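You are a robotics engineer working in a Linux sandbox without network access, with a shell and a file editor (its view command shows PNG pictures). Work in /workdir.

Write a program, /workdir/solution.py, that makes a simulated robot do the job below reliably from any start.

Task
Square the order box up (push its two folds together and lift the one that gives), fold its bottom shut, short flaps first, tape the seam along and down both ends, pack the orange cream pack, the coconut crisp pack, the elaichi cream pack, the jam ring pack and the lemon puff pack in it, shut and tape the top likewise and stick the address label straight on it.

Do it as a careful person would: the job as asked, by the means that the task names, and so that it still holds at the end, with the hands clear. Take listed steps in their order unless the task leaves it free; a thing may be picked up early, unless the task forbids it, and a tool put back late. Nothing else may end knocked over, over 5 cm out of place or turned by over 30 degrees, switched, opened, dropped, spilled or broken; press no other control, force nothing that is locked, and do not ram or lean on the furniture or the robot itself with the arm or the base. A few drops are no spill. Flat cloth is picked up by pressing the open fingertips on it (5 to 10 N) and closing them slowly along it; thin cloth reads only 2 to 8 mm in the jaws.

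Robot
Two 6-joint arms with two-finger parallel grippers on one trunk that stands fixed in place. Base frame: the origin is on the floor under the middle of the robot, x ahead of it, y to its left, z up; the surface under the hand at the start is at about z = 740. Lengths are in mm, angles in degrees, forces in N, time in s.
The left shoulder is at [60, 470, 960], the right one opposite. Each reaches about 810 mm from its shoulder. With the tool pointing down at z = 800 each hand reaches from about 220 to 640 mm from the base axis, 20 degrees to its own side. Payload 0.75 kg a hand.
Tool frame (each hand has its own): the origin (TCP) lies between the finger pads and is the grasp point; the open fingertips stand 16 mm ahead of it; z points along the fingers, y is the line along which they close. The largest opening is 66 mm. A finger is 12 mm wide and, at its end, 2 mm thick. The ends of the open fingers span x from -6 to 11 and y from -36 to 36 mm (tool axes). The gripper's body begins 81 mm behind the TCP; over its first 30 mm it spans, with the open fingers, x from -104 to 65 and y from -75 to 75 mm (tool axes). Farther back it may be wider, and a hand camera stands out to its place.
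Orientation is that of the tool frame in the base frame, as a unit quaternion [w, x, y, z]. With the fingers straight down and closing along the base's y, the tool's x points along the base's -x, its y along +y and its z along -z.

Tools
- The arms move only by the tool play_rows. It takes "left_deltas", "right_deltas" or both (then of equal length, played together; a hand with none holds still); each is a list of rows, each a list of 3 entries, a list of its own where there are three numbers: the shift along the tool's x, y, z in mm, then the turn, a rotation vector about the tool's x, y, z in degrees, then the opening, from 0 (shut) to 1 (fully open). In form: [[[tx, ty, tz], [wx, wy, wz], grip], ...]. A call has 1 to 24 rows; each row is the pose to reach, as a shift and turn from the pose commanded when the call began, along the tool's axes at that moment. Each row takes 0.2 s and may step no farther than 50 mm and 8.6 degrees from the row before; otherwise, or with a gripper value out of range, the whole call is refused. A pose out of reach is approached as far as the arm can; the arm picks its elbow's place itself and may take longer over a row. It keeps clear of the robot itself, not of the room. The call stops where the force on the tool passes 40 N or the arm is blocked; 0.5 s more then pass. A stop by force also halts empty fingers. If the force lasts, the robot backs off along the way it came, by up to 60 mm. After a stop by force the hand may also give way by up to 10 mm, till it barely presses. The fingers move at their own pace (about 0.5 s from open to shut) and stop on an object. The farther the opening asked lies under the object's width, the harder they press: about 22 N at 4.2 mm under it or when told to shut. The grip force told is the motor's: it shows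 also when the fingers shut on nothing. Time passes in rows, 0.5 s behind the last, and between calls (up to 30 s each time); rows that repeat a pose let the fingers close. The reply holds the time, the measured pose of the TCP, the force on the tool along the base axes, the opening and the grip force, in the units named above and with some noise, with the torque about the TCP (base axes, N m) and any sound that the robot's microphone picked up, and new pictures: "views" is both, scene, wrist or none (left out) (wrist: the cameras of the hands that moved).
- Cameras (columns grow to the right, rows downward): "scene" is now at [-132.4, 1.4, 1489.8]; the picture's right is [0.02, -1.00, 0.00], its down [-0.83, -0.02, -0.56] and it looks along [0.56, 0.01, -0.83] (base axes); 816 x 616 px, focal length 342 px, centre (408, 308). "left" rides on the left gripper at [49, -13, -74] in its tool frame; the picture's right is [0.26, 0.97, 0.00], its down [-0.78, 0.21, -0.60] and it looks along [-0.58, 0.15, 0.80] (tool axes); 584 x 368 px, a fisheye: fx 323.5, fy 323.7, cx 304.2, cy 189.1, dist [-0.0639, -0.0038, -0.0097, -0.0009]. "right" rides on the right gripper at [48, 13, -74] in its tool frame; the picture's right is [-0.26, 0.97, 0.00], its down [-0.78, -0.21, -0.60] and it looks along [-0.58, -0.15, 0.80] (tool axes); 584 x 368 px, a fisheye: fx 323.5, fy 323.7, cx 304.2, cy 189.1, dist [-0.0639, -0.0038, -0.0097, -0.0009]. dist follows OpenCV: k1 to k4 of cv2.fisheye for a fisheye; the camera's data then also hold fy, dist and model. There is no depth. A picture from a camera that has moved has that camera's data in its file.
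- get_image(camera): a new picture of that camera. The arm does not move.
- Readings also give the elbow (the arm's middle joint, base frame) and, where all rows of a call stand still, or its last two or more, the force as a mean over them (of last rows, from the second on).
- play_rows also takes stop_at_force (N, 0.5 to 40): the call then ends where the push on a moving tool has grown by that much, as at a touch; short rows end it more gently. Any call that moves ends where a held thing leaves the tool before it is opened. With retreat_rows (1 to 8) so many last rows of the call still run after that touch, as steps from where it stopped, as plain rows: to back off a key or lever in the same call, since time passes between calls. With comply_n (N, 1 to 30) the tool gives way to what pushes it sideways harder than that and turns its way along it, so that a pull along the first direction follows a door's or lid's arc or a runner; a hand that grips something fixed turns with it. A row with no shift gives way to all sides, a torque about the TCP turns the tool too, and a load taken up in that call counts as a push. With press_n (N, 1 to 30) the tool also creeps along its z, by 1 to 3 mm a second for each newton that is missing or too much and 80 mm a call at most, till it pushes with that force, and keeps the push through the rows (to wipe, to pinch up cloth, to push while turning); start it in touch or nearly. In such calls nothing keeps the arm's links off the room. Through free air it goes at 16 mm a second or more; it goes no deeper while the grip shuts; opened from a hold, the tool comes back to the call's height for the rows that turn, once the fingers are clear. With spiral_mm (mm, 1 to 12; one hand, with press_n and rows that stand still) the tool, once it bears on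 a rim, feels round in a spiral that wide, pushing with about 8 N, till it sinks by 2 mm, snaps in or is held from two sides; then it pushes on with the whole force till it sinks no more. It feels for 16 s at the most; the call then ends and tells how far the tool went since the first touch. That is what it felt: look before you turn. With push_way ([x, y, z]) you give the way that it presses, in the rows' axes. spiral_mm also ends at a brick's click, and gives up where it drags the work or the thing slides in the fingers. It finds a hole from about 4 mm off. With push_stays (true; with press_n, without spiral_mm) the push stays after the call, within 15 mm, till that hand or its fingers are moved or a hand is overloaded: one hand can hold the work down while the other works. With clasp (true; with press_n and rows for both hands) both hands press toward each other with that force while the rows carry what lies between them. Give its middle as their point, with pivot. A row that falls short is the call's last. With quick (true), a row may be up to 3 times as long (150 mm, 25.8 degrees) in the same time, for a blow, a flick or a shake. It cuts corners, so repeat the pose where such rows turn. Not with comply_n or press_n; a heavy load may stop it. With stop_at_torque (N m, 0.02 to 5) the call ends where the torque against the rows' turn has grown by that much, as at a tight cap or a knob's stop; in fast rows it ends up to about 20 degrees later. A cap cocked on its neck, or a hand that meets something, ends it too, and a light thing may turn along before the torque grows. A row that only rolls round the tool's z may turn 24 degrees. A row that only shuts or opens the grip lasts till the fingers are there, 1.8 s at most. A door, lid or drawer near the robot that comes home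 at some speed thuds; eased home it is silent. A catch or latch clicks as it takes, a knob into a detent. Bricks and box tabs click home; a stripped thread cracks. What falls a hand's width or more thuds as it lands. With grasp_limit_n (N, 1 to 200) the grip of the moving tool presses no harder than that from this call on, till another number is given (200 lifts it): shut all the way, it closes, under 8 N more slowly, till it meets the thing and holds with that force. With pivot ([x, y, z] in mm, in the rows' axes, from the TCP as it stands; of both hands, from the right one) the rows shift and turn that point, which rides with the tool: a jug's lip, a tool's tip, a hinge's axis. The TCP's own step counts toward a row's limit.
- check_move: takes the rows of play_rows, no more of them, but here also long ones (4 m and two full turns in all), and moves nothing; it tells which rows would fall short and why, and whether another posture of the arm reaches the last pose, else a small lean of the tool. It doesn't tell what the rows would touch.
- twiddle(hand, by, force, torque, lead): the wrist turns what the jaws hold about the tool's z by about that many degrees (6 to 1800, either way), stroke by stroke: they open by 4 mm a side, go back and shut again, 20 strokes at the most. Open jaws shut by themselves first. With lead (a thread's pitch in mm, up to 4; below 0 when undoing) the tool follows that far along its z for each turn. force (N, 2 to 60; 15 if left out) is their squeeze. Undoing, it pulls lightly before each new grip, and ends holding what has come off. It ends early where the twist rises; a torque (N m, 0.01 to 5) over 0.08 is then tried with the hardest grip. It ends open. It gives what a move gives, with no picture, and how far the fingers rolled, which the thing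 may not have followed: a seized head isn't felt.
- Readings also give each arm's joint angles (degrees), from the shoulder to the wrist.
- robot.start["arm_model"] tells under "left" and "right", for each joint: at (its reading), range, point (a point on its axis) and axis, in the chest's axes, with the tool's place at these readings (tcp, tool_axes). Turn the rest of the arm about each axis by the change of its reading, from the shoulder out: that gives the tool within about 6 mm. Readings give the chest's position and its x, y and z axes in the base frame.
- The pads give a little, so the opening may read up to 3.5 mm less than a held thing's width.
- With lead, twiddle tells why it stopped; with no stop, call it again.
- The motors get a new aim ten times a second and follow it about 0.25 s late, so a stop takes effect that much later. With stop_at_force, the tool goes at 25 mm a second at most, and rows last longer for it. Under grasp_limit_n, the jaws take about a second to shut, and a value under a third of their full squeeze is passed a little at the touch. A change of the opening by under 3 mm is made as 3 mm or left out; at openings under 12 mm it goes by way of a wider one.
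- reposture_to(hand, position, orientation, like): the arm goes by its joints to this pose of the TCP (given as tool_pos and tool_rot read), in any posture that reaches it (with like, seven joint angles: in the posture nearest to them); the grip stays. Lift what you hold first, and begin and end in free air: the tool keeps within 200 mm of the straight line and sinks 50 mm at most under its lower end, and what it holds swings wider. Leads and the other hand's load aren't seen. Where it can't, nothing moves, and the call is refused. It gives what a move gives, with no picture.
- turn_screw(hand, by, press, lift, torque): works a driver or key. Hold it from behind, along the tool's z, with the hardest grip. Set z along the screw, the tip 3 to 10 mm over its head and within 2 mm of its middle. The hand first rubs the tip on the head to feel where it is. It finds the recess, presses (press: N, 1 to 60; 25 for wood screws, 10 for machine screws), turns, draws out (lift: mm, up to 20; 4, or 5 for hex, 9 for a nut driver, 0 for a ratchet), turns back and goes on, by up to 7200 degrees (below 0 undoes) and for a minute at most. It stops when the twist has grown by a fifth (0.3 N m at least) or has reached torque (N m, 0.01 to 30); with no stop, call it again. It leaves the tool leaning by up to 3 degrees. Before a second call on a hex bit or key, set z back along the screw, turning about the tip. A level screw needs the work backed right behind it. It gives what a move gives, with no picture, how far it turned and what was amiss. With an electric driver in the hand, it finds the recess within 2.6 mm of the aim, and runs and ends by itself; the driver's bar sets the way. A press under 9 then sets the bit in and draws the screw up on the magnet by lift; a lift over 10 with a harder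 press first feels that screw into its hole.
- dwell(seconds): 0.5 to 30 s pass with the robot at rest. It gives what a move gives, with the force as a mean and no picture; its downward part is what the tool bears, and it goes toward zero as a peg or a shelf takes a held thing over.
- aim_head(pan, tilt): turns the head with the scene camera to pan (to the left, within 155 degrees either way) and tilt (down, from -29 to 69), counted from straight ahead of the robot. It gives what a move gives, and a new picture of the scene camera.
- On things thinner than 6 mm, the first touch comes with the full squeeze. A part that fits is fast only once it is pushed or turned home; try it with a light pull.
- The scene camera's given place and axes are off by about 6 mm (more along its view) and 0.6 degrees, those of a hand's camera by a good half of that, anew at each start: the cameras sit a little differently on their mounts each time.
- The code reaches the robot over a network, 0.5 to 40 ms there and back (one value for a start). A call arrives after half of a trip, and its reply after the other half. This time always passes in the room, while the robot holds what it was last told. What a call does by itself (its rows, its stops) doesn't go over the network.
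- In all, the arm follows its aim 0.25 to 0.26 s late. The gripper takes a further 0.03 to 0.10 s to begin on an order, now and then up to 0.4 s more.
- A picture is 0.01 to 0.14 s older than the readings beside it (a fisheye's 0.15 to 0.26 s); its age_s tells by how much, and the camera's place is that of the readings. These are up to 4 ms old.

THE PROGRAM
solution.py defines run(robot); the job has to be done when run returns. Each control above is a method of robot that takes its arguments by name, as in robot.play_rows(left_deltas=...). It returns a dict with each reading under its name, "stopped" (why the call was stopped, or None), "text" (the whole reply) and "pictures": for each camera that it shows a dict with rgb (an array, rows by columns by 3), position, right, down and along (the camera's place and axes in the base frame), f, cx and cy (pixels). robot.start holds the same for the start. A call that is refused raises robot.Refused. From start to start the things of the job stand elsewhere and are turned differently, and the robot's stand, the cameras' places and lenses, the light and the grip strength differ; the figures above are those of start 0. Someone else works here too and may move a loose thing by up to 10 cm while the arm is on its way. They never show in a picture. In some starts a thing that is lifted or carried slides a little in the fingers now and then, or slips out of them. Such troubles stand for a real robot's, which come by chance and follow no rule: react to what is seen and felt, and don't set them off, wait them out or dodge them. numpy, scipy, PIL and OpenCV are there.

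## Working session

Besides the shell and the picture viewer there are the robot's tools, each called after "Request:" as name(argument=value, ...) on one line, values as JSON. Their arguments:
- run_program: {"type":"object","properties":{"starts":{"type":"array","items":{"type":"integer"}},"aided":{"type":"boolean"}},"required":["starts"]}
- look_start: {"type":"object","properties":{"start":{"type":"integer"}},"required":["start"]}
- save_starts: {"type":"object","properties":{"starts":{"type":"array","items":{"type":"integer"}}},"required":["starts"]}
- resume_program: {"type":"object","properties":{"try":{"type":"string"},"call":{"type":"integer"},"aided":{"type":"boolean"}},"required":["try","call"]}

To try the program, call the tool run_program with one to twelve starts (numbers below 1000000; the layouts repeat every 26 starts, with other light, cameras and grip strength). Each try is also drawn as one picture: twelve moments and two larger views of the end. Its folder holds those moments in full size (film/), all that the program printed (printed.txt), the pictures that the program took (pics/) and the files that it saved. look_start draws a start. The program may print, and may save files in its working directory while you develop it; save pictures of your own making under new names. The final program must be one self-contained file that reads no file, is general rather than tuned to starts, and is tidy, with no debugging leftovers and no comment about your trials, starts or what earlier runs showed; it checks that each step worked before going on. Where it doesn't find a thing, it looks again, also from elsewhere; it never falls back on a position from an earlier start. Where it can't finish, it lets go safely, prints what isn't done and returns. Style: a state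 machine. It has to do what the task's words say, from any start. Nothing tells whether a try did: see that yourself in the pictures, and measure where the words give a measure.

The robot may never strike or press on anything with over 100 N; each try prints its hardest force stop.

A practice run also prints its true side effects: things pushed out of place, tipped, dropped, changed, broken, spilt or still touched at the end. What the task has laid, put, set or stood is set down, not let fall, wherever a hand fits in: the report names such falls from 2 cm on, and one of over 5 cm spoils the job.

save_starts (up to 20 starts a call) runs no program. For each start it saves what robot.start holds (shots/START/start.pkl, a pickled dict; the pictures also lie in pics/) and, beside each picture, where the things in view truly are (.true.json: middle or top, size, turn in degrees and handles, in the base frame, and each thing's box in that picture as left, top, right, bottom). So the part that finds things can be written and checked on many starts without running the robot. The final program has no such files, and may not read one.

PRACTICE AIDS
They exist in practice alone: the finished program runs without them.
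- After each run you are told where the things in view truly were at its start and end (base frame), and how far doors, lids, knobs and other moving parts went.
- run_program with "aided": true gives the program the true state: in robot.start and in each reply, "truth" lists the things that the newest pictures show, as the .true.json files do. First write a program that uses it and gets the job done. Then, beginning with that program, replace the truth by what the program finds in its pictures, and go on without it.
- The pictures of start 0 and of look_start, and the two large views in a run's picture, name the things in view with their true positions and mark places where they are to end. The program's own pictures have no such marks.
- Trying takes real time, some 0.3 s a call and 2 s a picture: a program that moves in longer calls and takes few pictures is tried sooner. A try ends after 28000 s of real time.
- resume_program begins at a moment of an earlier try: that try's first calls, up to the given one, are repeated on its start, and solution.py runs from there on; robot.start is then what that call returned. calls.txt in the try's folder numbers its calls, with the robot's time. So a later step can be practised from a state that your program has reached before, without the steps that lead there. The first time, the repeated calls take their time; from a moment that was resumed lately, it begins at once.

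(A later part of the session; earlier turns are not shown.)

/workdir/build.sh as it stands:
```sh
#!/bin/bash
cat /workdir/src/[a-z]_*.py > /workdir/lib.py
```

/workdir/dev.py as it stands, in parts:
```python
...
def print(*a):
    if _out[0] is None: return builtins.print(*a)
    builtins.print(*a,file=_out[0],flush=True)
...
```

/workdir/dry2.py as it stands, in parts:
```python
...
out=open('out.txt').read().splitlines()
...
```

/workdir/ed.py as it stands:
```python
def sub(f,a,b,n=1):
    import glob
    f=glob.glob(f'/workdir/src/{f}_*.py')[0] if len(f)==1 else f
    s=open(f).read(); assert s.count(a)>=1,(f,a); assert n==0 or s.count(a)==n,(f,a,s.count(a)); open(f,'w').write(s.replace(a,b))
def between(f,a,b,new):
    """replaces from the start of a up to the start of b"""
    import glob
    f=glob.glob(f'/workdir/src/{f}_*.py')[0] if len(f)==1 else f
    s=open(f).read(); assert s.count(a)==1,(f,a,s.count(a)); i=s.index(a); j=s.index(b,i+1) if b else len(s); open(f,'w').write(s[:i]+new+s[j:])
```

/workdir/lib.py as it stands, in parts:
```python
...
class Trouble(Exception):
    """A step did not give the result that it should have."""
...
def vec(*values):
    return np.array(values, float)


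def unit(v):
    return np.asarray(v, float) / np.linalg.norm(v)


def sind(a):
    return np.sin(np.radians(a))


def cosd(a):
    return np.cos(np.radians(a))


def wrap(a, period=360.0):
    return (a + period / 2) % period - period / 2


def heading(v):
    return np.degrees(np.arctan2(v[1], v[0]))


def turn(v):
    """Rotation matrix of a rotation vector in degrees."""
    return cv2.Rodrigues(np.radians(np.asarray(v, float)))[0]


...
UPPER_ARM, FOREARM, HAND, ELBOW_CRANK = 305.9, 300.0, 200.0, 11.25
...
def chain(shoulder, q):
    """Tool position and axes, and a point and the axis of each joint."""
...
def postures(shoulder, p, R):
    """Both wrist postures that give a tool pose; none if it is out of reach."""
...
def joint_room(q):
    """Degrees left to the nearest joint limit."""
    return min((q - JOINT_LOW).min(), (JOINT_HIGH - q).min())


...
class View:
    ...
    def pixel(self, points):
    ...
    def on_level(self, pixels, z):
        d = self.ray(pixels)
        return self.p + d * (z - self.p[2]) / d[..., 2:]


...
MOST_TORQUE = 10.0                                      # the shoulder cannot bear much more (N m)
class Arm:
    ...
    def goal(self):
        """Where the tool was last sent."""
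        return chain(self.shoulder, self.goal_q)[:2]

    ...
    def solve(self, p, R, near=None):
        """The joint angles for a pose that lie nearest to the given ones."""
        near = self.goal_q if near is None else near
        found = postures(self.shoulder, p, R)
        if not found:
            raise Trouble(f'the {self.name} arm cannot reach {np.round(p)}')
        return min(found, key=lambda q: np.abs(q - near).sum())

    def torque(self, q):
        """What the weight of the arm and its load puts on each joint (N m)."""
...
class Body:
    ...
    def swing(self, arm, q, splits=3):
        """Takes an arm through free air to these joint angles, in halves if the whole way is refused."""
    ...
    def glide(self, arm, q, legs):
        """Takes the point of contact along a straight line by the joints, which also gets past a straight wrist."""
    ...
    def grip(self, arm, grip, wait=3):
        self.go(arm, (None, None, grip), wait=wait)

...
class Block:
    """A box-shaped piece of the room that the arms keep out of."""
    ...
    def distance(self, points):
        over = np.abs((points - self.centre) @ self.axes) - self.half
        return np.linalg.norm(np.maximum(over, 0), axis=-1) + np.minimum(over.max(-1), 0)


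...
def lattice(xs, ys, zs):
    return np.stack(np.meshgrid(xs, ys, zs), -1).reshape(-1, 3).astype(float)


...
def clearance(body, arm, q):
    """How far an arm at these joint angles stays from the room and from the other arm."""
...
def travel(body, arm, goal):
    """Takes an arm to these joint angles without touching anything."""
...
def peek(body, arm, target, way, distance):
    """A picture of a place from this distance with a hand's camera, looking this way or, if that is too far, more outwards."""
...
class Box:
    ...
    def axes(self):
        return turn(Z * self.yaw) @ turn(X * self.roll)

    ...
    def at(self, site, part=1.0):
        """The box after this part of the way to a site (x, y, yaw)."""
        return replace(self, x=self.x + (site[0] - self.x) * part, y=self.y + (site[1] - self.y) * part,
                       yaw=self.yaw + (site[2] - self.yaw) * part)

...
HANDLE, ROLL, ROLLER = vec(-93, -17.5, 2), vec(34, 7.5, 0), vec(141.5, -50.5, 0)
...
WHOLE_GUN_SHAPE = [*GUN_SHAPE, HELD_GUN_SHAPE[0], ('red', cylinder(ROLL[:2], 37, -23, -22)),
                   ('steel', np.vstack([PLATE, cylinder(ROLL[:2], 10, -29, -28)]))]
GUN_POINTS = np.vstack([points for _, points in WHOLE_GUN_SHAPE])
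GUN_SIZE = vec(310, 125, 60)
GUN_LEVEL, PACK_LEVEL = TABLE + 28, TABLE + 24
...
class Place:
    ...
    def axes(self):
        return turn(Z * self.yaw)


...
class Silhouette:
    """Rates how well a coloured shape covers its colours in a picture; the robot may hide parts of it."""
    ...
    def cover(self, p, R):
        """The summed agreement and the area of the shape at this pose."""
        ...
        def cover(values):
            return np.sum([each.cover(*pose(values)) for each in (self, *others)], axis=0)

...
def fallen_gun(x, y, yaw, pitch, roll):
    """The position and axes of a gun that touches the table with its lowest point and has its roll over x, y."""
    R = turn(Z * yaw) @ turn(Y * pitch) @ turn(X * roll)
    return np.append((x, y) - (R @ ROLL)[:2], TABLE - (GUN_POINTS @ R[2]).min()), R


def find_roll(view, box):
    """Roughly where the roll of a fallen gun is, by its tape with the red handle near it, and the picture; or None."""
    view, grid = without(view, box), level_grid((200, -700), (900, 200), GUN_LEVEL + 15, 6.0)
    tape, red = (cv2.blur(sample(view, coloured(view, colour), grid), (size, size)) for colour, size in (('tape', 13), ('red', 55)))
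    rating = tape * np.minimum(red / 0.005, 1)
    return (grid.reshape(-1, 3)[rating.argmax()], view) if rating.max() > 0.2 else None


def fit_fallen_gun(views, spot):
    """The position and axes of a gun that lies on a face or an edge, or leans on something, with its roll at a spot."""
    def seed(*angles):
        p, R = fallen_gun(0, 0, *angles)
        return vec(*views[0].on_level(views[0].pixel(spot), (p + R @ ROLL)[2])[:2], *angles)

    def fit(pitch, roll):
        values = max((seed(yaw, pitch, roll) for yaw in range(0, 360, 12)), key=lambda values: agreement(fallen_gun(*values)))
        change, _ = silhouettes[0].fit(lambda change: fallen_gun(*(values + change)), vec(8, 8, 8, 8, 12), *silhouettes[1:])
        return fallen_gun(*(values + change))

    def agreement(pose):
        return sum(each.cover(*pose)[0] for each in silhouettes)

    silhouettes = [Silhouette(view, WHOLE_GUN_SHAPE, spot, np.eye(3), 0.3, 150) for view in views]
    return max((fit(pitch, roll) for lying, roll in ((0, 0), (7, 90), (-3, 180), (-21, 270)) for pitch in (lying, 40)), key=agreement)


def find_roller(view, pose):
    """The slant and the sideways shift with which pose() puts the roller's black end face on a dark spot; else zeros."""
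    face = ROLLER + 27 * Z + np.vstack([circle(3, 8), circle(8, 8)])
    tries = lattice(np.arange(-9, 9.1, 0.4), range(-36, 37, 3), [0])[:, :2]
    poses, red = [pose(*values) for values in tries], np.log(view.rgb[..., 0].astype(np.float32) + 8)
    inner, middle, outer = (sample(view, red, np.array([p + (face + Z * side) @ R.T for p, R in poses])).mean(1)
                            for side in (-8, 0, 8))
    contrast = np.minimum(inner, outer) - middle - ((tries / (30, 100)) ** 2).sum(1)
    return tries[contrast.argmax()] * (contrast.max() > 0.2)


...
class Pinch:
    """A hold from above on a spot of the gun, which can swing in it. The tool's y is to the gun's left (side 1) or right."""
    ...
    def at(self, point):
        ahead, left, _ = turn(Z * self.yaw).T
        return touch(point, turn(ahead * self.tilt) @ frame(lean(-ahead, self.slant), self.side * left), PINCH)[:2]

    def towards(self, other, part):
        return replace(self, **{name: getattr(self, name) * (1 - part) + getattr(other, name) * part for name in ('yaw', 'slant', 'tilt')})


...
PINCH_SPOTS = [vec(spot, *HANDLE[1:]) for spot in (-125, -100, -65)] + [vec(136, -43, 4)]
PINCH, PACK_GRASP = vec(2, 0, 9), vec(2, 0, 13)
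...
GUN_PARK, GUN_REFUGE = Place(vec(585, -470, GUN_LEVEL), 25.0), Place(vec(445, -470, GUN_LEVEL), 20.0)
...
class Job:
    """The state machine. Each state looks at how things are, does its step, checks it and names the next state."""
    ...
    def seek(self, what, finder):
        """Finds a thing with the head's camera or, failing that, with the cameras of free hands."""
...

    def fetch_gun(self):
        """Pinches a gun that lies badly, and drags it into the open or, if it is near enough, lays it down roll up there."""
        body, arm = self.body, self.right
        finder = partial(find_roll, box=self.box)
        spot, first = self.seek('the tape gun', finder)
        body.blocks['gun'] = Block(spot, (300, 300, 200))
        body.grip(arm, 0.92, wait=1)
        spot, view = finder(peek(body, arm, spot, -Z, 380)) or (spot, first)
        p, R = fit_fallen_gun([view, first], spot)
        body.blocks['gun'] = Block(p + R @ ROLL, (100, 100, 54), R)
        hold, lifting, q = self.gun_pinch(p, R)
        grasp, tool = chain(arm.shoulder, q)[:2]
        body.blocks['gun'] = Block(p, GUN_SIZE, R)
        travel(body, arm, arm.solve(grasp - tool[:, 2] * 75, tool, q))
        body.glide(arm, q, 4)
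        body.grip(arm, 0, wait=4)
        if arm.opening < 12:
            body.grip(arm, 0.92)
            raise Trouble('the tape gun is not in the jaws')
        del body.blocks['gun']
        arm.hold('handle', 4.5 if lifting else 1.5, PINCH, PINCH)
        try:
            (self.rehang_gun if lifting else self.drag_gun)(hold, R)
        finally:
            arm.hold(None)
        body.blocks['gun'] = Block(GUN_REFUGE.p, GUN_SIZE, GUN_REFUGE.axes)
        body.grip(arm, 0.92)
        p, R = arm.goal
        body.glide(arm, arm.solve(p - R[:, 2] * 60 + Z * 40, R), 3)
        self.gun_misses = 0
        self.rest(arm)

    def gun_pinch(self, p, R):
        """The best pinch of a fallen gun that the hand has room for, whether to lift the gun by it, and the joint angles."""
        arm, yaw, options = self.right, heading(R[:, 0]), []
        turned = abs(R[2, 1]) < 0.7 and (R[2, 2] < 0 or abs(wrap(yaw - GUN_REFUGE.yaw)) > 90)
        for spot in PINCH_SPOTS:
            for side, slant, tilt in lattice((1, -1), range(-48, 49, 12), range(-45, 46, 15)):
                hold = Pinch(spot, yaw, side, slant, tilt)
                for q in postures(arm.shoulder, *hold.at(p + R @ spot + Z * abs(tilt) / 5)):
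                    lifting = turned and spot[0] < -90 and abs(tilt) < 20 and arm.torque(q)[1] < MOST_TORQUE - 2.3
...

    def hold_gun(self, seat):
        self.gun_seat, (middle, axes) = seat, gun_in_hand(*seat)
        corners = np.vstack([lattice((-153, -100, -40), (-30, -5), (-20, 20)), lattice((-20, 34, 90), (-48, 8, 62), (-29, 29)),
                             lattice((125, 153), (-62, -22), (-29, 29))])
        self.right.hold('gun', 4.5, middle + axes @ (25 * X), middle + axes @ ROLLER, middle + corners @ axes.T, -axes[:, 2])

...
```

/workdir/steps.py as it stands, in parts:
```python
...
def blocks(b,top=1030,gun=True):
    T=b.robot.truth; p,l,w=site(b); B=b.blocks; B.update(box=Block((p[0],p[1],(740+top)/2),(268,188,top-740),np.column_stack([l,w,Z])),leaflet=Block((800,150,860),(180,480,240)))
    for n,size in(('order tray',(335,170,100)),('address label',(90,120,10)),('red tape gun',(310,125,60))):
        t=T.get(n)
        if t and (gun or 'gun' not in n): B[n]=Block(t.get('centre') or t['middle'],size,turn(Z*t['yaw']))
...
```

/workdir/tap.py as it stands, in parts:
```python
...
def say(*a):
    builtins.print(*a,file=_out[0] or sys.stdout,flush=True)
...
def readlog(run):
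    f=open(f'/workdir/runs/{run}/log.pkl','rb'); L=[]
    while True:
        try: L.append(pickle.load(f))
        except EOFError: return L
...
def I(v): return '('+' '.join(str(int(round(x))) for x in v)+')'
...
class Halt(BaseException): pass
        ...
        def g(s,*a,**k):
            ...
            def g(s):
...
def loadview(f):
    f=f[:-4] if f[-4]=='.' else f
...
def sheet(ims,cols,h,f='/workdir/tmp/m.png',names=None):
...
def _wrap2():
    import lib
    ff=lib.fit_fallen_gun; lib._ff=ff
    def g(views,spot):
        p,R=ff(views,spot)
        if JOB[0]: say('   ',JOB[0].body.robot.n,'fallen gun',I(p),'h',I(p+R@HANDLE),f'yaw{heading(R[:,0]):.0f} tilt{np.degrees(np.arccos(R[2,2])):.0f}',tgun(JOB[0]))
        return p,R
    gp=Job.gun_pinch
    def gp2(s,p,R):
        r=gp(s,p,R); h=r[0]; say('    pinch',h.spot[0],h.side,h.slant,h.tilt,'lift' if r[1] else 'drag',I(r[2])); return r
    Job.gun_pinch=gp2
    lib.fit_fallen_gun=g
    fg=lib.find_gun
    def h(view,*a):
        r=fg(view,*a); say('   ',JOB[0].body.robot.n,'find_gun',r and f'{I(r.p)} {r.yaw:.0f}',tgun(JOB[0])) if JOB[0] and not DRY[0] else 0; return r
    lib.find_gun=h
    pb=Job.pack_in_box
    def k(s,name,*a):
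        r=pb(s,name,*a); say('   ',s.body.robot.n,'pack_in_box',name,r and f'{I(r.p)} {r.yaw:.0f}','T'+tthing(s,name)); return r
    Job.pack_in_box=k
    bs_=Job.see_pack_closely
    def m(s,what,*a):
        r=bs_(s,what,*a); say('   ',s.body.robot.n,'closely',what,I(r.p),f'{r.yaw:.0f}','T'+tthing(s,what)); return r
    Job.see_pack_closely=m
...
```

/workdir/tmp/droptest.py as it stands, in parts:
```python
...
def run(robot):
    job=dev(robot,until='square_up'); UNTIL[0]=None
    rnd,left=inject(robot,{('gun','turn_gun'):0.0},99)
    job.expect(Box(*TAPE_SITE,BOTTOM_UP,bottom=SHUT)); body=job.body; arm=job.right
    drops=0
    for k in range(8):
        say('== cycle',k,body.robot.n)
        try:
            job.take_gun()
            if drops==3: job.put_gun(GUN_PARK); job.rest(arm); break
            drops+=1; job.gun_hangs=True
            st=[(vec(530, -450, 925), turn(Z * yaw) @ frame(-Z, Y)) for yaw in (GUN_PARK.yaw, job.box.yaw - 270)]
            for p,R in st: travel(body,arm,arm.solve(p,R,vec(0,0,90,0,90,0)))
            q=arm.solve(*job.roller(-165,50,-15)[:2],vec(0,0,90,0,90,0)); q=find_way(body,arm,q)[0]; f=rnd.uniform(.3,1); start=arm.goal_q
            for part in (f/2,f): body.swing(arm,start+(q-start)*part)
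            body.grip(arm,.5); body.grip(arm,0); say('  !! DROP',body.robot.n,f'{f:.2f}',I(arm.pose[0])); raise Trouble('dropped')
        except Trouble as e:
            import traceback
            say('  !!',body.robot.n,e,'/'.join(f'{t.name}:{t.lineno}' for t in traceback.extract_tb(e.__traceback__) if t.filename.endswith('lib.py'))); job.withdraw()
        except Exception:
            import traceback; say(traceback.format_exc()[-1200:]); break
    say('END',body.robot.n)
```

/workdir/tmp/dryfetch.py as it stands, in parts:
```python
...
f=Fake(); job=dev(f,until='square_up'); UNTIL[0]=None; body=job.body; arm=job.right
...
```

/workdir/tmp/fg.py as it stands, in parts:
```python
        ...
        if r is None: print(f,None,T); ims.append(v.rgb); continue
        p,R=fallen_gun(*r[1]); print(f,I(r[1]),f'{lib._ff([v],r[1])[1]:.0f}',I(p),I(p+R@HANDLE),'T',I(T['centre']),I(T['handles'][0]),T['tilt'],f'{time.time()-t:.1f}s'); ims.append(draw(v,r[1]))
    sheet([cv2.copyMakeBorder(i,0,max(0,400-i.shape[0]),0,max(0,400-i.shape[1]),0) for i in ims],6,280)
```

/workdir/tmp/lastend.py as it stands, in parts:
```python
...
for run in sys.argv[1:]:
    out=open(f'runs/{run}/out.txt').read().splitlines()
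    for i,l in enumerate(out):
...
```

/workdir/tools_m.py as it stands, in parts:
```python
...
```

```bash
cd /workdir && cat > tmp/gl.py <<'E'
import sys; sys.path.insert(0,'/workdir')
from tap import *
run,a,b=sys.argv[1],int(sys.argv[2]),int(sys.argv[3])
for e in readlog(run):
    if a<=e['n']<=b:
        r=e['r']; g=[t for t in (r.get('truth') or []) if 'gun' in t['name']]
        if 'right_tool_pos' not in r: continue
        s=''
        if g:
            c,h=np.array(g[0]['centre']),np.array(g[0]['handles'][0]); u=unit(c-h); s=f"c{I(c)} h{I(h)} yaw{heading(u):.0f} pitch{-np.degrees(np.arcsin(u[2])):.0f} tilt{g[0]['tilt']}"
        print(e['n'],e['name'][:6],I(r['right_tool_pos']),'F'+I(r['right_wrist_force']),f"o{r['right_opening']:.0f}",s,(r['stopped'] or '')[:50],r.get('heard',''))
E
python tmp/gl.py 090_start1 190 213; echo; python tmp/gl.py 090_start1 308 326;  sed -n '/cycle 5/,$p' runs/090_start1/out.txt | tail -n +8 | cut -c1-170
```

```text
190 repost (531 -609 809) F(1 0 2) o60 c(452 -548 767) h(525 -609 761) yaw140 pitch-4 tilt176  
191 repost (531 -608 790) F(1 0 2) o60 c(452 -548 767) h(525 -609 761) yaw140 pitch-4 tilt176  
192 repost (531 -608 771) F(0 0 0) o60 c(452 -548 767) h(525 -609 761) yaw140 pitch-4 tilt176  
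193 play_r (531 -609 770) F(1 -2 3) o22 c(453 -547 767) h(526 -607 761) yaw141 pitch-4 tilt176  
194 repost (533 -607 819) F(1 0 -5) o22 c(457 -544 792) h(528 -604 808) yaw140 pitch10 tilt170  
195 repost (530 -604 863) F(1 0 -6) o22 c(458 -543 818) h(525 -601 852) yaw139 pitch21 tilt159  
196 repost (529 -603 908) F(1 0 -6) o22 c(465 -546 844) h(524 -600 897) yaw138 pitch34 tilt146  
197 repost (528 -602 954) F(1 -1 -6) o22 c(478 -552 870) h(522 -598 941) yaw134 pitch48 tilt131  
198 repost (526 -599 998) F(1 0 -6) o21 c(495 -560 901) h(521 -595 985) yaw127 pitch63 tilt116  
199 repost (524 -596 1045) F(0 0 -6) o22 c(493 -558 947) h(520 -593 1031) yaw128 pitch62 tilt116  
200 repost (499 -553 1043) F(6 -1 -3) o22 c(466 -514 946) h(494 -550 1029) yaw128 pitch61 tilt117  
201 repost (474 -512 1043) F(5 -1 -4) o22 c(441 -473 946) h(468 -508 1029) yaw128 pitch62 tilt116  
202 repost (448 -472 1043) F(4 0 -3) o22 c(416 -433 945) h(443 -468 1030) yaw128 pitch63 tilt116  
203 repost (447 -472 1043) F(5 1 -3) o22 c(412 -440 944) h(442 -470 1029) yaw135 pitch63 tilt114  
204 repost (447 -472 1043) F(4 0 -2) o22 c(411 -447 942) h(443 -470 1029) yaw144 pitch66 tilt111  
205 repost (447 -471 1043) F(4 0 -2) o22 c(411 -455 940) h(443 -470 1029) yaw155 pitch68 tilt108  
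206 repost (446 -471 1042) F(4 0 -3) o22 c(414 -464 938) h(443 -472 1028) yaw165 pitch72 tilt105  
207 repost (545 -443 1034) F(-4 0 -5) o22 c(521 -433 928) h(543 -444 1020) yaw153 pitch75 tilt100  
208 repost (642 -416 1024) F(-6 0 -6) o22 c(635 -402 917) h(643 -417 1010) yaw118 pitch80 tilt91  
209 repost (555 -448 1005) F(4 0 -4) o22 c(547 -433 898) h(556 -449 991) yaw119 pitch79 tilt92  
210 repost (481 -474 998) F(2 1 14) o22 c(483 -463 890) h(482 -475 984) yaw85 pitch83 tilt87  
211 repost (443 -494 979) F(-2 2 33) o23 c(466 -488 880) h(446 -494 973) yaw17 pitch77 tilt77  
212 repost (440 -499 976) F(-2 0 0) o23 c(468 -492 880) h(444 -499 972) yaw16 pitch75 tilt75 stopped (right hand): the force on the tool passed 
213 play_r (440 -499 976) F(-2 -1 -1) o23 c(468 -492 880) h(444 -499 972) yaw16 pitch75 tilt75  

308 repost (478 -428 1068) F(5 0 -2) o22 c(439 -402 943) h(464 -425 1032) yaw137 pitch69 tilt108  
309 repost (464 -451 1067) F(5 1 -3) o22 c(424 -424 942) h(450 -447 1031) yaw139 pitch69 tilt109  
310 repost (449 -473 1068) F(4 0 -2) o22 c(410 -446 943) h(435 -469 1031) yaw137 pitch69 tilt108  
311 repost (448 -472 1068) F(4 1 -2) o22 c(411 -449 942) h(436 -470 1031) yaw140 pitch70 tilt106  
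312 repost (447 -472 1068) F(4 0 -3) o22 c(413 -453 940) h(436 -471 1030) yaw142 pitch72 tilt104  
313 repost (446 -471 1068) F(4 1 -2) o22 c(416 -456 938) h(437 -471 1030) yaw144 pitch74 tilt101  
314 repost (446 -471 1068) F(6 0 -2) o22 c(421 -461 937) h(440 -473 1030) yaw148 pitch76 tilt98  
315 repost (545 -443 1059) F(-4 1 -6) o22 c(530 -430 927) h(541 -445 1020) yaw126 pitch79 tilt93  
316 repost (642 -416 1049) F(-7 0 -6) o22 c(647 -397 917) h(644 -416 1010) yaw81 pitch78 tilt84  
317 repost (549 -450 1028) F(5 0 -3) o22 c(553 -430 897) h(551 -450 990) yaw84 pitch78 tilt85  
318 repost (465 -482 1013) F(1 -1 10) o22 c(499 -459 887) h(475 -481 976) yaw43 pitch70 tilt71  
319 repost (410 -504 962) F(2 -2 2) o22 c(485 -463 864) h(429 -499 931) yaw33 pitch45 tilt46  
320 repost (367 -516 908) F(3 -2 -2) o22 c(463 -466 836) h(392 -509 882) yaw31 pitch29 tilt29  
321 repost (341 -524 846) F(1 0 0) o22 c(447 -469 804) h(368 -517 827) yaw31 pitch14 tilt14  
322 repost (331 -525 782) F(-2 1 6) o22 c(441 -468 769) h(360 -518 769) yaw32 pitch-0 tilt0  
323 play_r (329 -526 780) F(1 -1 1) o61 c(441 -468 769) h(360 -518 769) yaw32 pitch-0 tilt0  
324 repost (321 -530 811) F(3 -1 -2) o61 c(441 -468 769) h(360 -518 769) yaw32 pitch-0 tilt0  
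325 repost (313 -534 842) F(0 0 -1) o61 c(441 -468 769) h(360 -518 769) yaw32 pitch-0 tilt0  
326 repost (306 -538 874) F(0 0 -2) o61 c(441 -468 769) h(360 -518 769) yaw32 pitch-0 tilt0  
    465 find_gun (446 -465 768) 22 T(442 -468 769) h(360 -517 769) yaw31 tilt0
      473 fit tape (446 -463 768) 21 share 0.40 off (0 2 0)
REFUSED reposture_to it found no way there; nothing moved (-13 13 0 130 -62 -3 28)
REFUSED reposture_to it found no way there; nothing moved (-12 18 0 119 -13 13 -20)
END 499
```

```bash
cd /workdir && ls runs/090_start9/p/*.png | sed -n 28,36p; ./tools_m.py tmp/m.png 3 360 runs/090_start9/p/147_scene.png:400,170,640,330 runs/090_start9/p/155_right.png runs/090_start9/p/185_right.png
```

```text
runs/090_start9/p/069_scene.png
runs/090_start9/p/071_scene.png
runs/090_start9/p/073_scene.png
runs/090_start9/p/075_scene.png
runs/090_start9/p/081_right.png
runs/090_start9/p/109_scene.png
runs/090_start9/p/111_scene.png
runs/090_start9/p/113_scene.png
runs/090_start9/p/119_right.png
(362, 1688, 3)
```

View /workdir/tmp/m.png

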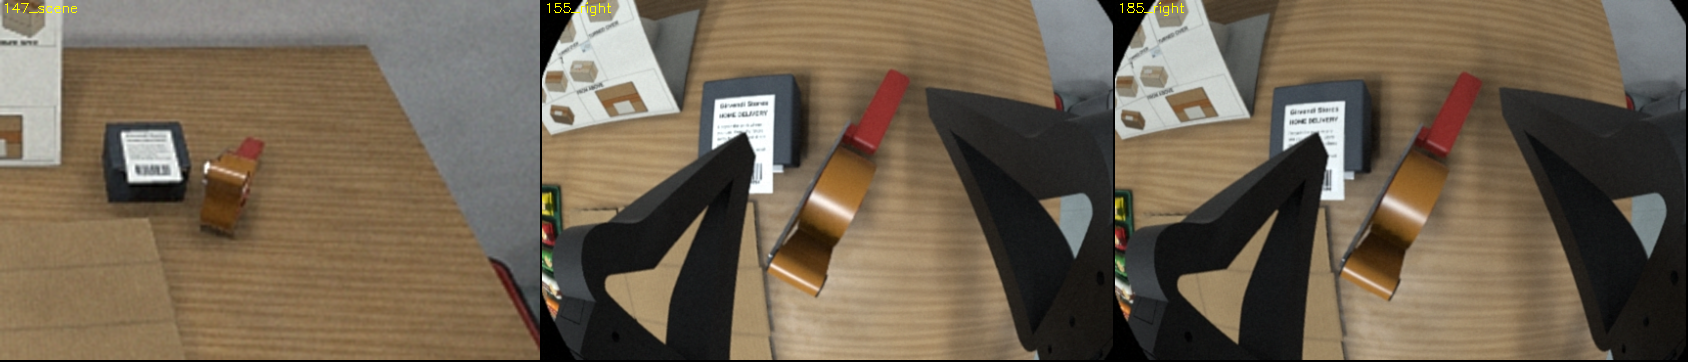

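```bash
cd /workdir && cat > tmp/e1.py <<'E'
import sys; sys.path.insert(0,'/workdir')
from ed import *
between('f',"def fit_fallen_gun(","def find_roller(",'''def fit_fallen_gun(views, spot):
    """The position and axes of a gun that lies on a face or an edge, or leans on something, with its tape at a spot."""
    def seed(anchor, *angles):
        p, R = fallen_gun(0, 0, *angles)
        anchor = p + R @ anchor
        return vec(*(views[0].on_level(views[0].pixel(spot), anchor[2]) - anchor)[:2], *angles)

    def agreement(values):
        return sum(each.cover(*fallen_gun(*values))[0] for each in (first, *others))

    def fit(pitch, roll, leaning):
        seeds = (seed(anchor, yaw, pitch, roll) for yaw in range(0, 360, 12) for anchor in (ROLL, (ROLL + ROLLER) / 2))
        values, steps = max(seeds, key=agreement), vec(8, 8, 8, 8 * leaning, 12 * leaning)
        values = values + first.fit(lambda change: fallen_gun(*(values + change)), steps, *others)[0]
        return agreement(values) * (0.88 if leaning else 1), values

    first, *others = (Silhouette(view, WHOLE_GUN_SHAPE, spot, np.eye(3), 0.3, 150) for view in views)
    fits = [fit(pitch, roll, pitch == 35) for lying, roll in ((0, 0), (7, 90), (-3, 180), (-21, 270)) for pitch in (lying, 35)]
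    return fallen_gun(*max(fits, key=lambda found: found[0])[1])


''')
between('h',"    def fetch_gun(self):","    def hold_gun(self",'''    def fetch_gun(self):
        """Takes a fallen gun one step further: tips it off its edge, drags it into the open, or turns it roll up."""
        body, arm = self.body, self.right
        finder = partial(find_roll, box=self.box)
        spot, first = self.seek('the tape gun', finder)
        body.blocks['gun'] = Block(spot, (300, 300, 200))
        body.grip(arm, 0.92, wait=1)
        spot, view = finder(peek(body, arm, spot, -Z, 380)) or (spot, first)
        p, R = fit_fallen_gun([view, first], spot)
        body.blocks['gun'] = Block(p + R @ ROLL, (100, 100, 54), R)
        if abs(R[2, 1]) > 0.85:
            self.topple_gun(p, R)
        else:
            self.move_gun(p, R)
        body.grip(arm, 0.92)
        p, R = arm.goal
        body.glide(arm, arm.solve(p - R[:, 2] * 60 + Z * 30, R), 3)
        self.gun_misses = 0
        self.rest(arm)

    def come_to_gun(self, p, R, spots, cost):
        """Brings the hand to the cheapest hold on one of these spots of a fallen gun that there is room for."""
        body, arm, options = self.body, self.right, []
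        for spot in spots:
            for side, slant, tilt in lattice((1, -1), range(-48, 49, 12), range(-45, 46, 15)):
                hold = Pinch(spot, heading(R[:, 0]), side, slant, tilt)
                options += [(cost(hold, q) + abs(tilt) + abs(slant) / 3 + abs(q[3]) / 8 + abs(q[5]) / 20 + max(0, 50 - q[2]), hold, q)
                            for q in postures(arm.shoulder, *hold.at(p + R @ spot + Z * abs(tilt) / 5)) if joint_room(q) > 8]
        for _, hold, q in sorted(options, key=lambda option: option[0]):
            grasp, tool = chain(arm.shoulder, q)[:2]
            if clearance(body, arm, q) > 0 and postures(arm.shoulder, grasp - tool[:, 2] * 75, tool):
                body.blocks['gun'] = Block(p, GUN_SIZE, R)
                travel(body, arm, arm.solve(grasp - tool[:, 2] * 75, tool, q))
                body.glide(arm, q, 4)
                return hold
        raise Trouble('the tape gun is out of reach')

    def topple_gun(self, p, R):
        """Pushes a gun that stands on its edge over, away from what is near it and roll up if there is the choice."""
        def cost(hold, q):
            landing = (p + R @ ROLL - R[:, 2] * np.sign(hold.spot[2]) * 90) * (1, 1, 0) + Z * GUN_LEVEL
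            room = min(self.body.blocks[key].distance(landing) for key in ('box', 'feeder'))
            return 5 * max(0, 60 - room) - hold.spot[2] / 2 + np.linalg.norm(landing - GUN_REFUGE.p) / 2

        arm = self.right
        self.body.grip(arm, 0, wait=1)
        hold = self.come_to_gun(p, R, [ROLL + R[2] * 42 + Z * side for side in (55, -55)], cost)
        self.carry_pinched(hold, hold, arm.goal[0] + arm.goal[1] @ PINCH - R[:, 2] * hold.spot[2] * 1.3, 3)

    def move_gun(self, p, R):
        def lifts(hold, q):
            turned = R[2, 2] < 0 or abs(wrap(hold.yaw - GUN_REFUGE.yaw)) > 90
            return turned and hold.spot[0] < -90 and abs(hold.tilt) < 20 and arm.torque(q)[1] < MOST_TORQUE - 2.3

        body, arm = self.body, self.right
        hold = self.come_to_gun(p, R, PINCH_SPOTS, lambda hold, q: hold.spot[0] / 5 - 60 * lifts(hold, q))
        lifting = lifts(hold, arm.goal_q)
        body.grip(arm, 0, wait=4)
        if arm.opening < 12:
            body.grip(arm, 0.92)
            raise Trouble('the tape gun is not in the jaws')
        arm.hold('handle', 4.5 if lifting else 1.5, PINCH, PINCH)
        try:
            self.rehang_gun(hold, np.sign(R[2, 2])) if lifting else self.drag_gun(hold)
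        finally:
            arm.hold(None)
        body.blocks['gun'] = Block(GUN_REFUGE.p, GUN_SIZE, GUN_REFUGE.axes)

    def carry_pinched(self, start, end, point, legs):
        """Takes the hand from one hold to another along a straight line to a point."""
        arm = self.right
        origin = arm.goal[0] + arm.goal[1] @ PINCH
        for part in np.linspace(0, 1, legs + 1)[1:]:
            self.body.swing(arm, arm.solve(*start.towards(end, part).at(origin + (point - origin) * part)))

    def drag_gun(self, hold):
        """Slides the gun to the refuge, end for end if that is the shorter turn."""
        yaw = hold.yaw + wrap(GUN_REFUGE.yaw - hold.yaw, 180)
        ahead = turn(Z * yaw)[:, 0]
        end = replace(hold, yaw=yaw, slant=12 * (np.sign(ahead[0]) + hold.side), tilt=0)
        self.carry_pinched(hold, hold, self.right.goal[0] + self.right.goal[1] @ PINCH + Z * 12, 1)
        self.carry_pinched(hold, end, GUN_REFUGE.p + ahead * hold.spot[0] + Z * 20, 8)
        self.carry_pinched(end, end, GUN_REFUGE.p + ahead * hold.spot[0] + Z * 4, 1)

    def rehang_gun(self, hold, face):
        """Lifts the gun by its handle till it hangs, swings its far end outwards and lets that trail till it lies roll up."""
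        body, arm, length = self.body, self.right, 153 - hold.spot[0]
        over, upright = GUN_REFUGE.p + Z * (length + 15), replace(hold, tilt=0)
        grasp = arm.goal[0] + arm.goal[1] @ PINCH
        tops = [np.append((grasp + (over - grasp) * part)[:2], over[2]) for part in np.linspace(0, 1, 11)]
        top = next((top for top in tops if np.linalg.norm(top - (HAND + 9) * upright.at(top)[1][:, 2] - arm.shoulder) < 560), over)
        self.carry_pinched(hold, upright, top, 6)
        end = replace(upright, yaw=GUN_REFUGE.yaw, side=hold.side * face, slant=-20)
        for pose, legs in ((replace(upright, slant=0), 3), (end, 4)):
            body.glide(arm, arm.solve(*pose.at(over), vec(0, 0, 90, 0, 90, 0)), legs)
        rest = GUN_REFUGE.p + GUN_REFUGE.axes @ hold.spot
        for angle in range(15, 91, 15):
            point = (rest + GUN_REFUGE.axes[:, 0] * (length * (1 - sind(angle)) + 50 * (1 - angle / 90))
                     + Z * (length * cosd(angle) - 26 * (1 - sind(angle)) + 25 * (angle < 30)))
            slant = np.interp(angle, (30, 75), (38, 12 + 12 * end.side))
            body.glide(arm, arm.solve(*replace(end, slant=slant).at(point)), 1 + (angle < 30))

''')
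between('/workdir/tap.py',"    gp=Job.gun_pinch","    lib.fit_fallen_gun=g","""    gp=Job.come_to_gun
    def gp2(s,*a):
        h=gp(s,*a); say('    pinch',I(h.spot),h.side,h.slant,h.tilt,I(s.right.goal_q)); return h
    Job.come_to_gun=gp2
""")
E
python tmp/e1.py; ./build.sh; python tmp/dryfetch.py 60 0 | cut -c1-150 | grep -vE "ok [0-9]+ [0-9]s +pinch.*\)$"
cat > tmp/fg2.py <<'E'
import sys,glob,time; sys.path.insert(0,'/workdir')
from tap import *
import lib
for run in sys.argv[1:]:
    for l in open(f'runs/{run}/out.txt'):
        if 'fallen gun' in l:
            n=int(l.split()[0]); w=loadview(f'runs/{run}/p/{n}_right'); k=max(int(f.split('/')[-1].split('_')[0]) for f in glob.glob(f'runs/{run}/p/*scene.pkl') if int(f.split('/')[-1].split('_')[0])<n)
            s=loadview(f'runs/{run}/p/{k}_scene'); t=time.time(); a=find_roll(s,s.box); b=find_roll(w,s.box) or a; p,R=lib._ff([b[1],a[1]],b[0])
            print(run,n,I(p),'h',I(p+R@HANDLE),f'tilt{np.degrees(np.arccos(R[2,2])):.0f}',l[l.index('T'):].strip(),f'{time.time()-t:.1f}s')
E
python tmp/fg2.py 090_start9 090_start8 090_start1
```

```text
(529 -437 -170 0 0) ok 41 0s     pinch (-100 -18 2) 1.0 -36.0 15.0 (12 44 87 -48 18 -140) room=-5
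(715 -543 -43 7 90) the right arm cannot reach [ 725. -529.  874.] fetch_gun:1602/topple_gun:1638/carry_pinched:1664/solve:234 21 0s
(618 -533 -39 7 90) the right arm cannot reach [ 630. -521.  964.] fetch_gun:1607/solve:234 23 0s
090_start9 155 (672 -316 790) h (755 -359 773) tilt90 T(672 -319 789) h(756 -362 772) yaw153 tilt90 5.7s
090_start9 185 (675 -317 790) h (757 -360 773) tilt90 T(676 -321 789) h(759 -364 772) yaw153 tilt90 7.2s
090_start9 217 (675 -317 790) h (757 -360 773) tilt90 T(676 -321 789) h(759 -364 772) yaw153 tilt90 6.7s
090_start9 247 (676 -318 790) h (758 -362 773) tilt90 T(678 -322 789) h(761 -366 772) yaw152 tilt90 6.3s
090_start9 277 (677 -318 790) h (759 -362 773) tilt90 T(678 -322 789) h(761 -366 772) yaw152 tilt90 5.6s
090_start9 307 (680 -319 790) h (760 -366 773) tilt90 T(681 -323 789) h(763 -368 772) yaw151 tilt90 6.2s
090_start9 338 (679 -319 790) h (759 -366 773) tilt90 T(681 -323 789) h(763 -368 772) yaw151 tilt90 6.5s
090_start8 150 (608 -407 768) h (685 -462 761) tilt177 T(610 -411 767) h(687 -466 761) yaw144 tilt176 6.2s
090_start8 182 (440 -457 768) h (532 -437 761) tilt177 T(441 -459 767) h(533 -437 761) yaw-167 tilt176 5.9s
090_start8 222 (566 -679 865) h (610 -717 940) tilt127 T(525 -530 827) h(481 -508 908) yaw-27 tilt90 7.3s
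090_start8 256 (439 -474 790) h (352 -508 773) tilt90 T(436 -478 789) h(348 -509 772) yaw19 tilt90 6.9s
090_start8 280 (439 -473 790) h (351 -505 773) tilt90 T(436 -477 789) h(348 -508 772) yaw19 tilt90 6.9s
090_start8 304 (439 -474 790) h (352 -509 773) tilt90 T(437 -478 789) h(349 -510 772) yaw20 tilt90 6.9s
090_start8 361 (457 -473 790) h (370 -505 773) tilt90 T(454 -477 789) h(365 -506 772) yaw18 tilt90 7.0s
090_start1 154 (747 -415 768) h (828 -366 761) tilt177 T(748 -412 767) h(828 -362 761) yaw-148 tilt176 7.4s
090_start1 186 (451 -548 768) h (522 -610 761) tilt177 T(452 -548 767) h(525 -609 761) yaw140 tilt176 6.8s
090_start1 226 (373 -462 790) h (293 -414 773) tilt90 T(368 -457 789) h(287 -411 772) yaw-30 tilt90 6.0s
090_start1 294 (373 -363 768) h (459 -402 761) tilt177 T(374 -364 767) h(462 -400 761) yaw158 tilt176 8.1s
090_start1 372 (624 -326 768) h (718 -318 761) tilt177 T(625 -325 767) h(720 -315 761) yaw-174 tilt176 5.4s
090_start1 396 (633 -327 768) h (727 -319 761) tilt177 T(634 -325 767) h(729 -315 761) yaw-174 tilt176 5.9s
090_start1 429 (433 -458 768) h (526 -443 761) tilt177 T(435 -457 767) h(528 -440 761) yaw-170 tilt176 6.1s
```

```bash
cd /workdir && cat > tmp/d2.py <<'E'
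import sys; sys.path.insert(0,'/workdir')
from tap import *
import lib
w=loadview('runs/090_start8/p/222_right'); s=loadview('runs/090_start8/p/217_scene'); a=find_roll(s,s.box); b=find_roll(w,s.box); print(a[0],b[0])
for pitch in (45,50,55,60,65,70,75):
    p,R=fallen_gun(525,-530,-27,pitch,270); print(pitch,p,p+R@HANDLE,(p+R@ROLLER)[2]-12,(p+R@ROLL)[2]-55)
sheet([w.rgb,s.rgb[150:400,450:750]],2,360)
E
python tmp/d2.py
```

```text
[ 518. -526.  783.] [ 560. -538.  783.]
45 [ 508.3 -521.5  824.3] [ 461.6 -495.5  902.5] 747.9982143312659 740.0
50 [ 510.6 -522.7  827.9] [ 470.2 -499.9  910.4] 739.954336377101 742.0224326505719
55 [ 513.1 -523.9  838.8] [ 479.3 -504.4  925. ] 739.8176930361465 751.6091044888524
60 [ 515.6 -525.2  849.2] [ 488.6 -509.2  938.5] 739.8973383364857 760.9950692433129
65 [ 518.3 -526.6  858.9] [ 498.3 -514.1  950.6] 739.9885786589823 769.9048065844615
70 [ 520.9 -527.9  867.7] [ 508.1 -519.2  961.1] 739.9885786589823 778.1683670805786
75 [ 523.6 -529.3  875.5] [ 518.1 -524.3  969.9] 739.8973383364857 785.7228600466144
```

View /workdir/tmp/m.png

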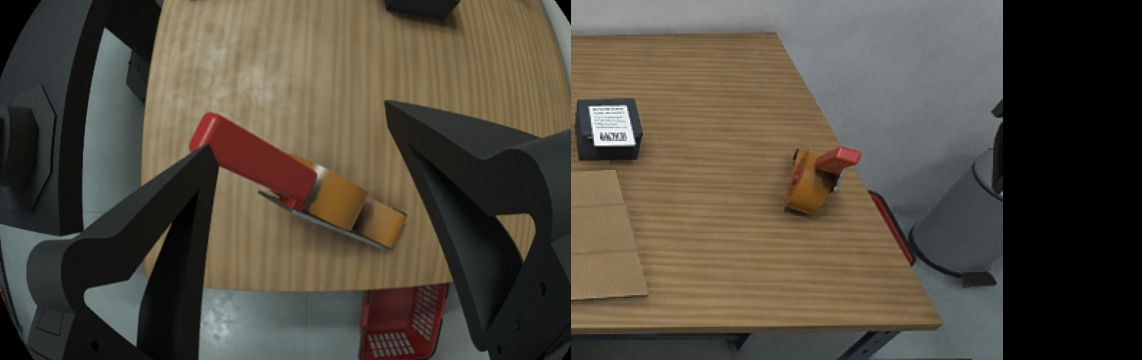

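```bash
cd /workdir && cat > tmp/e1.py <<'E'
import sys; sys.path.insert(0,'/workdir')
from ed import *
sub('f',"return agreement(values) * (0.88 if leaning else 1), values","return agreement(values) * (0.88 if leaning else 1) * (np.linalg.norm(values[:2] - spot[:2]) < 100), values")
sub('f',"""    fits = [fit(pitch, roll, pitch == 35) for lying, roll in ((0, 0), (7, 90), (-3, 180), (-21, 270)) for pitch in (lying, 35)]
""","""    fits = [fit(*angles, False) for angles in GUN_RESTS] + [fit(35, roll, True) for roll in range(0, 360, 90)]
""")
sub('f',"GUN_SIZE = vec(310","GUN_RESTS = ((0, 0), (7, 90), (-3, 180), (-21, 270), (49, 270))  # the pitches and rolls at which it comes to rest\nGUN_SIZE = vec(310")
sub('h',"""        body.glide(arm, arm.solve(p - R[:, 2] * 60 + Z * 30, R), 3)
        self.gun_misses = 0""","""        body.glide(arm, arm.solve(p - R[:, 2] * 70, R), 3)
        self.gun_misses = 0""")
E
python tmp/e1.py; ./build.sh; python tmp/fg2.py 090_start8 | sed -n 3p; sed -i 's/drops==3/drops==4/; s/for k in range(8)/for k in range(9)/' tmp/droptest.py; cp tmp/droptest.py solution.py
```

```text
090_start8 222 (525 -530 826) h (483 -508 907) tilt90 T(525 -530 827) h(481 -508 908) yaw-27 tilt90 7.7s
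```

Request:
run_program(starts=[6,8,9], aided=true)

```text
start 6: the program ran to its end; ended at 328 s after 265 calls; force stops 0; side effects: none; picture: runs/091_start6/film.png
truly, at the start (base frame, mm): order box middle [422.0, 193.0, 742.0], turned -88.0 degrees; orange cream pack middle [325.0, 427.0, 766.0], turned -84.0 degrees; order box inside top [375.0, 192.0, 833.0], turned -88.0 degrees; coconut crisp pack middle [388.0, 439.0, 766.0], turned -87.0 degrees; elaichi cream pack middle [452.0, 438.0, 766.0], turned -83.0 degrees; jam ring pack middle [515.0, 450.0, 766.0], turned -86.0 degrees; lemon puff pack middle [580.0, 450.0, 766.0], turned -84.0 degrees; address label middle [637.0, -140.0, 815.0], turned -90.0 degrees; order box back bottom flap middle [328.0, 10.0, 752.0], turned to 0.0 degrees (shut 90.0, open 0.0); order box back wall middle [427.0, 13.0, 752.0], turned to 178.0 degrees (shut 90.0, open 0.0); order box front bottom flap middle [323.0, 190.0, 742.0], turned to 0.0 degrees (shut 90.0, open 0.0); order box left bottom flap middle [326.0, 231.0, 749.0], turned to 0.0 degrees (shut 90.0, open 0.0); order box left wall middle [421.0, 233.0, 749.0], turned to 2.0 degrees (shut 90.0, open 0.0); order box back top flap middle [526.0, 16.0, 752.0], turned to 0.0 degrees (shut 90.0, open 0.0); order tray middle [452.0, 441.0, 746.0], turned -85.0 degrees; order box left top flap middle [516.0, 236.0, 749.0], turned to 0.0 degrees (shut 90.0, open 0.0)
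truly, at the end (base frame, mm): order box middle [422.0, 193.0, 742.0], turned -88.0 degrees; orange cream pack middle [325.0, 427.0, 766.0], turned -84.0 degrees; order box inside top [375.0, 192.0, 833.0], turned -88.0 degrees; coconut crisp pack middle [388.0, 439.0, 766.0], turned -87.0 degrees; elaichi cream pack middle [452.0, 438.0, 766.0], turned -83.0 degrees; jam ring pack middle [515.0, 450.0, 766.0], turned -86.0 degrees; lemon puff pack middle [580.0, 450.0, 766.0], turned -84.0 degrees; address label middle [637.0, -140.0, 815.0], turned -90.0 degrees; order tray middle [452.0, 441.0, 746.0], turned -85.0 degrees
truly, parts that move: order box back bottom flap turns from 90 (shut) to 0 (open) degrees: 0 at the start, 0 to 0 on the way, 0 at the end; order box back wall turns from 90 (shut) to 0 (open) degrees: 178 at the start, 178 to 178 on the way, 178 at the end; order box front bottom flap turns from 90 (shut) to 0 (open) degrees: 0 at the start, 0 to 0 on the way, 0 at the end; order box left bottom flap turns from 90 (shut) to 0 (open) degrees: 0 at the start, 0 to 0 on the way, 0 at the end; order box left wall turns from 90 (shut) to 0 (open) degrees: 2 at the start, 2 to 2 on the way, 2 at the end; order box back top flap turns from 90 (shut) to 0 (open) degrees: 0 at the start, 0 to 0 on the way, 0 at the end; order box left top flap turns from 90 (shut) to 0 (open) degrees: 0 at the start, 0 to 0 on the way, 0 at the end; order box front top flap turns from 90 (shut) to 0 (open) degrees: 0 at the start, 0 to 0 on the way, 0 at the end

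start 8: the program ran to its end; ended at 445 s after 353 calls; force stops 0; side effects: none; picture: runs/091_start8/film.png
truly, at the start (base frame, mm): order box middle [454.0, 101.0, 742.0], turned -86.0 degrees; orange cream pack middle [377.0, 357.0, 766.0], turned -81.0 degrees; order box inside top [407.0, 98.0, 833.0], turned -86.0 degrees; coconut crisp pack middle [440.0, 371.0, 766.0], turned -84.0 degrees; elaichi cream pack middle [504.0, 374.0, 766.0], turned -80.0 degrees; jam ring pack middle [567.0, 388.0, 766.0], turned -83.0 degrees; lemon puff pack middle [631.0, 391.0, 766.0], turned -81.0 degrees; address label middle [680.0, -188.0, 815.0], turned -90.0 degrees; order box front bottom flap middle [356.0, 94.0, 742.0], turned to 0.0 degrees (shut 90.0, open 0.0); order box left bottom flap middle [357.0, 134.0, 749.0], turned to 0.0 degrees (shut 90.0, open 0.0); order box back bottom flap middle [367.0, -85.0, 752.0], turned to 0.0 degrees (shut 90.0, open 0.0); order box left wall middle [452.0, 141.0, 749.0], turned to 2.0 degrees (shut 90.0, open 0.0); order box back wall middle [466.0, -79.0, 752.0], turned to 178.0 degrees (shut 90.0, open 0.0); order tray middle [504.0, 377.0, 746.0], turned -82.0 degrees; order box front top flap middle [553.0, 107.0, 742.0], turned to 0.0 degrees (shut 90.0, open 0.0); order box left top flap middle [546.0, 147.0, 749.0], turned to 0.0 degrees (shut 90.0, open 0.0)
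truly, at the end (base frame, mm): order box middle [454.0, 101.0, 742.0], turned -86.0 degrees; orange cream pack middle [377.0, 357.0, 766.0], turned -81.0 degrees; order box inside top [407.0, 98.0, 833.0], turned -86.0 degrees; coconut crisp pack middle [440.0, 371.0, 766.0], turned -84.0 degrees; elaichi cream pack middle [504.0, 374.0, 766.0], turned -80.0 degrees; jam ring pack middle [567.0, 388.0, 766.0], turned -83.0 degrees; lemon puff pack middle [631.0, 391.0, 766.0], turned -81.0 degrees; address label middle [680.0, -187.0, 815.0], turned -90.0 degrees
truly, parts that move: order box front bottom flap turns from 90 (shut) to 0 (open) degrees: 0 at the start, 0 to 0 on the way, 0 at the end; order box left bottom flap turns from 90 (shut) to 0 (open) degrees: 0 at the start, 0 to 0 on the way, 0 at the end; order box back bottom flap turns from 90 (shut) to 0 (open) degrees: 0 at the start, 0 to 0 on the way, 0 at the end; order box left wall turns from 90 (shut) to 0 (open) degrees: 2 at the start, 2 to 2 on the way, 2 at the end; order box back wall turns from 90 (shut) to 0 (open) degrees: 178 at the start, 178 to 178 on the way, 178 at the end; order box front top flap turns from 90 (shut) to 0 (open) degrees: 0 at the start, 0 to 0 on the way, 0 at the end; order box left top flap turns from 90 (shut) to 0 (open) degrees: 0 at the start, 0 to 0 on the way, 0 at the end; order box back top flap turns from 90 (shut) to 0 (open) degrees: 0 at the start, 0 to 0 on the way, 0 at the end

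start 9: the program ran to its end; ended at 591 s after 493 calls; force stops 0; side effects: none; picture: runs/091_start9/film.png
truly, at the start (base frame, mm): orange cream pack middle [348.0, 369.0, 766.0], turned -89.0 degrees; order box inside top [416.0, 103.0, 833.0], turned -86.0 degrees; coconut crisp pack middle [412.0, 376.0, 766.0], turned -92.0 degrees; elaichi cream pack middle [476.0, 370.0, 766.0], turned -88.0 degrees; jam ring pack middle [540.0, 376.0, 766.0], turned -91.0 degrees; lemon puff pack middle [604.0, 370.0, 766.0], turned -89.0 degrees; address label middle [698.0, -192.0, 815.0], turned -89.0 degrees; order box back bottom flap middle [377.0, -80.0, 752.0], turned to 0.0 degrees (shut 90.0, open 0.0); order box front bottom flap middle [364.0, 100.0, 742.0], turned to 0.0 degrees (shut 90.0, open 0.0); order box back wall middle [475.0, -73.0, 752.0], turned to 178.0 degrees (shut 90.0, open 0.0); order box left bottom flap middle [365.0, 140.0, 749.0], turned to 0.0 degrees (shut 90.0, open 0.0); order box left wall middle [460.0, 147.0, 749.0], turned to 2.0 degrees (shut 90.0, open 0.0); order box back top flap middle [574.0, -66.0, 752.0], turned to 0.0 degrees (shut 90.0, open 0.0); order box front top flap middle [561.0, 113.0, 742.0], turned to 0.0 degrees (shut 90.0, open 0.0); order box left top flap middle [555.0, 153.0, 749.0], turned to 0.0 degrees (shut 90.0, open 0.0); red tape gun middle [469.0, -269.0, 769.0], turned -9.0 degrees
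truly, at the end (base frame, mm): orange cream pack middle [348.0, 369.0, 766.0], turned -89.0 degrees; order box inside top [431.0, 117.0, 833.0], turned -92.0 degrees; coconut crisp pack middle [412.0, 376.0, 766.0], turned -92.0 degrees; elaichi cream pack middle [476.0, 370.0, 766.0], turned -88.0 degrees; jam ring pack middle [540.0, 376.0, 766.0], turned -91.0 degrees; lemon puff pack middle [604.0, 370.0, 766.0], turned -89.0 degrees; address label middle [698.0, -192.0, 815.0], turned -89.0 degrees; red tape gun middle [463.0, -516.0, 769.0], turned 176.0 degrees; order tray middle [476.0, 373.0, 746.0], turned -90.0 degrees
truly, parts that move: order box back bottom flap turns from 90 (shut) to 0 (open) degrees: 0 at the start, 0 to 0.4 on the way, 0.3 at the end; order box front bottom flap turns from 90 (shut) to 0 (open) degrees: 0 at the start, 0 to 0 on the way, 0 at the end; order box back wall turns from 90 (shut) to 0 (open) degrees: 178 at the start, 178 to 178 on the way, 178 at the end; order box left bottom flap turns from 90 (shut) to 0 (open) degrees: 0 at the start, 0 to 0.3 on the way, 0.3 at the end; order box left wall turns from 90 (shut) to 0 (open) degrees: 2 at the start, 2 to 2 on the way, 2 at the end; order box back top flap turns from 90 (shut) to 0 (open) degrees: 0 at the start, 0 to 0.3 on the way, 0.3 at the end; order box front top flap turns from 90 (shut) to 0 (open) degrees: 0 at the start, 0 to 0 on the way, 0 at the end; order box left top flap turns from 90 (shut) to 0 (open) degrees: 0 at the start, 0 to 0.3 on the way, 0.3 at the end
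```

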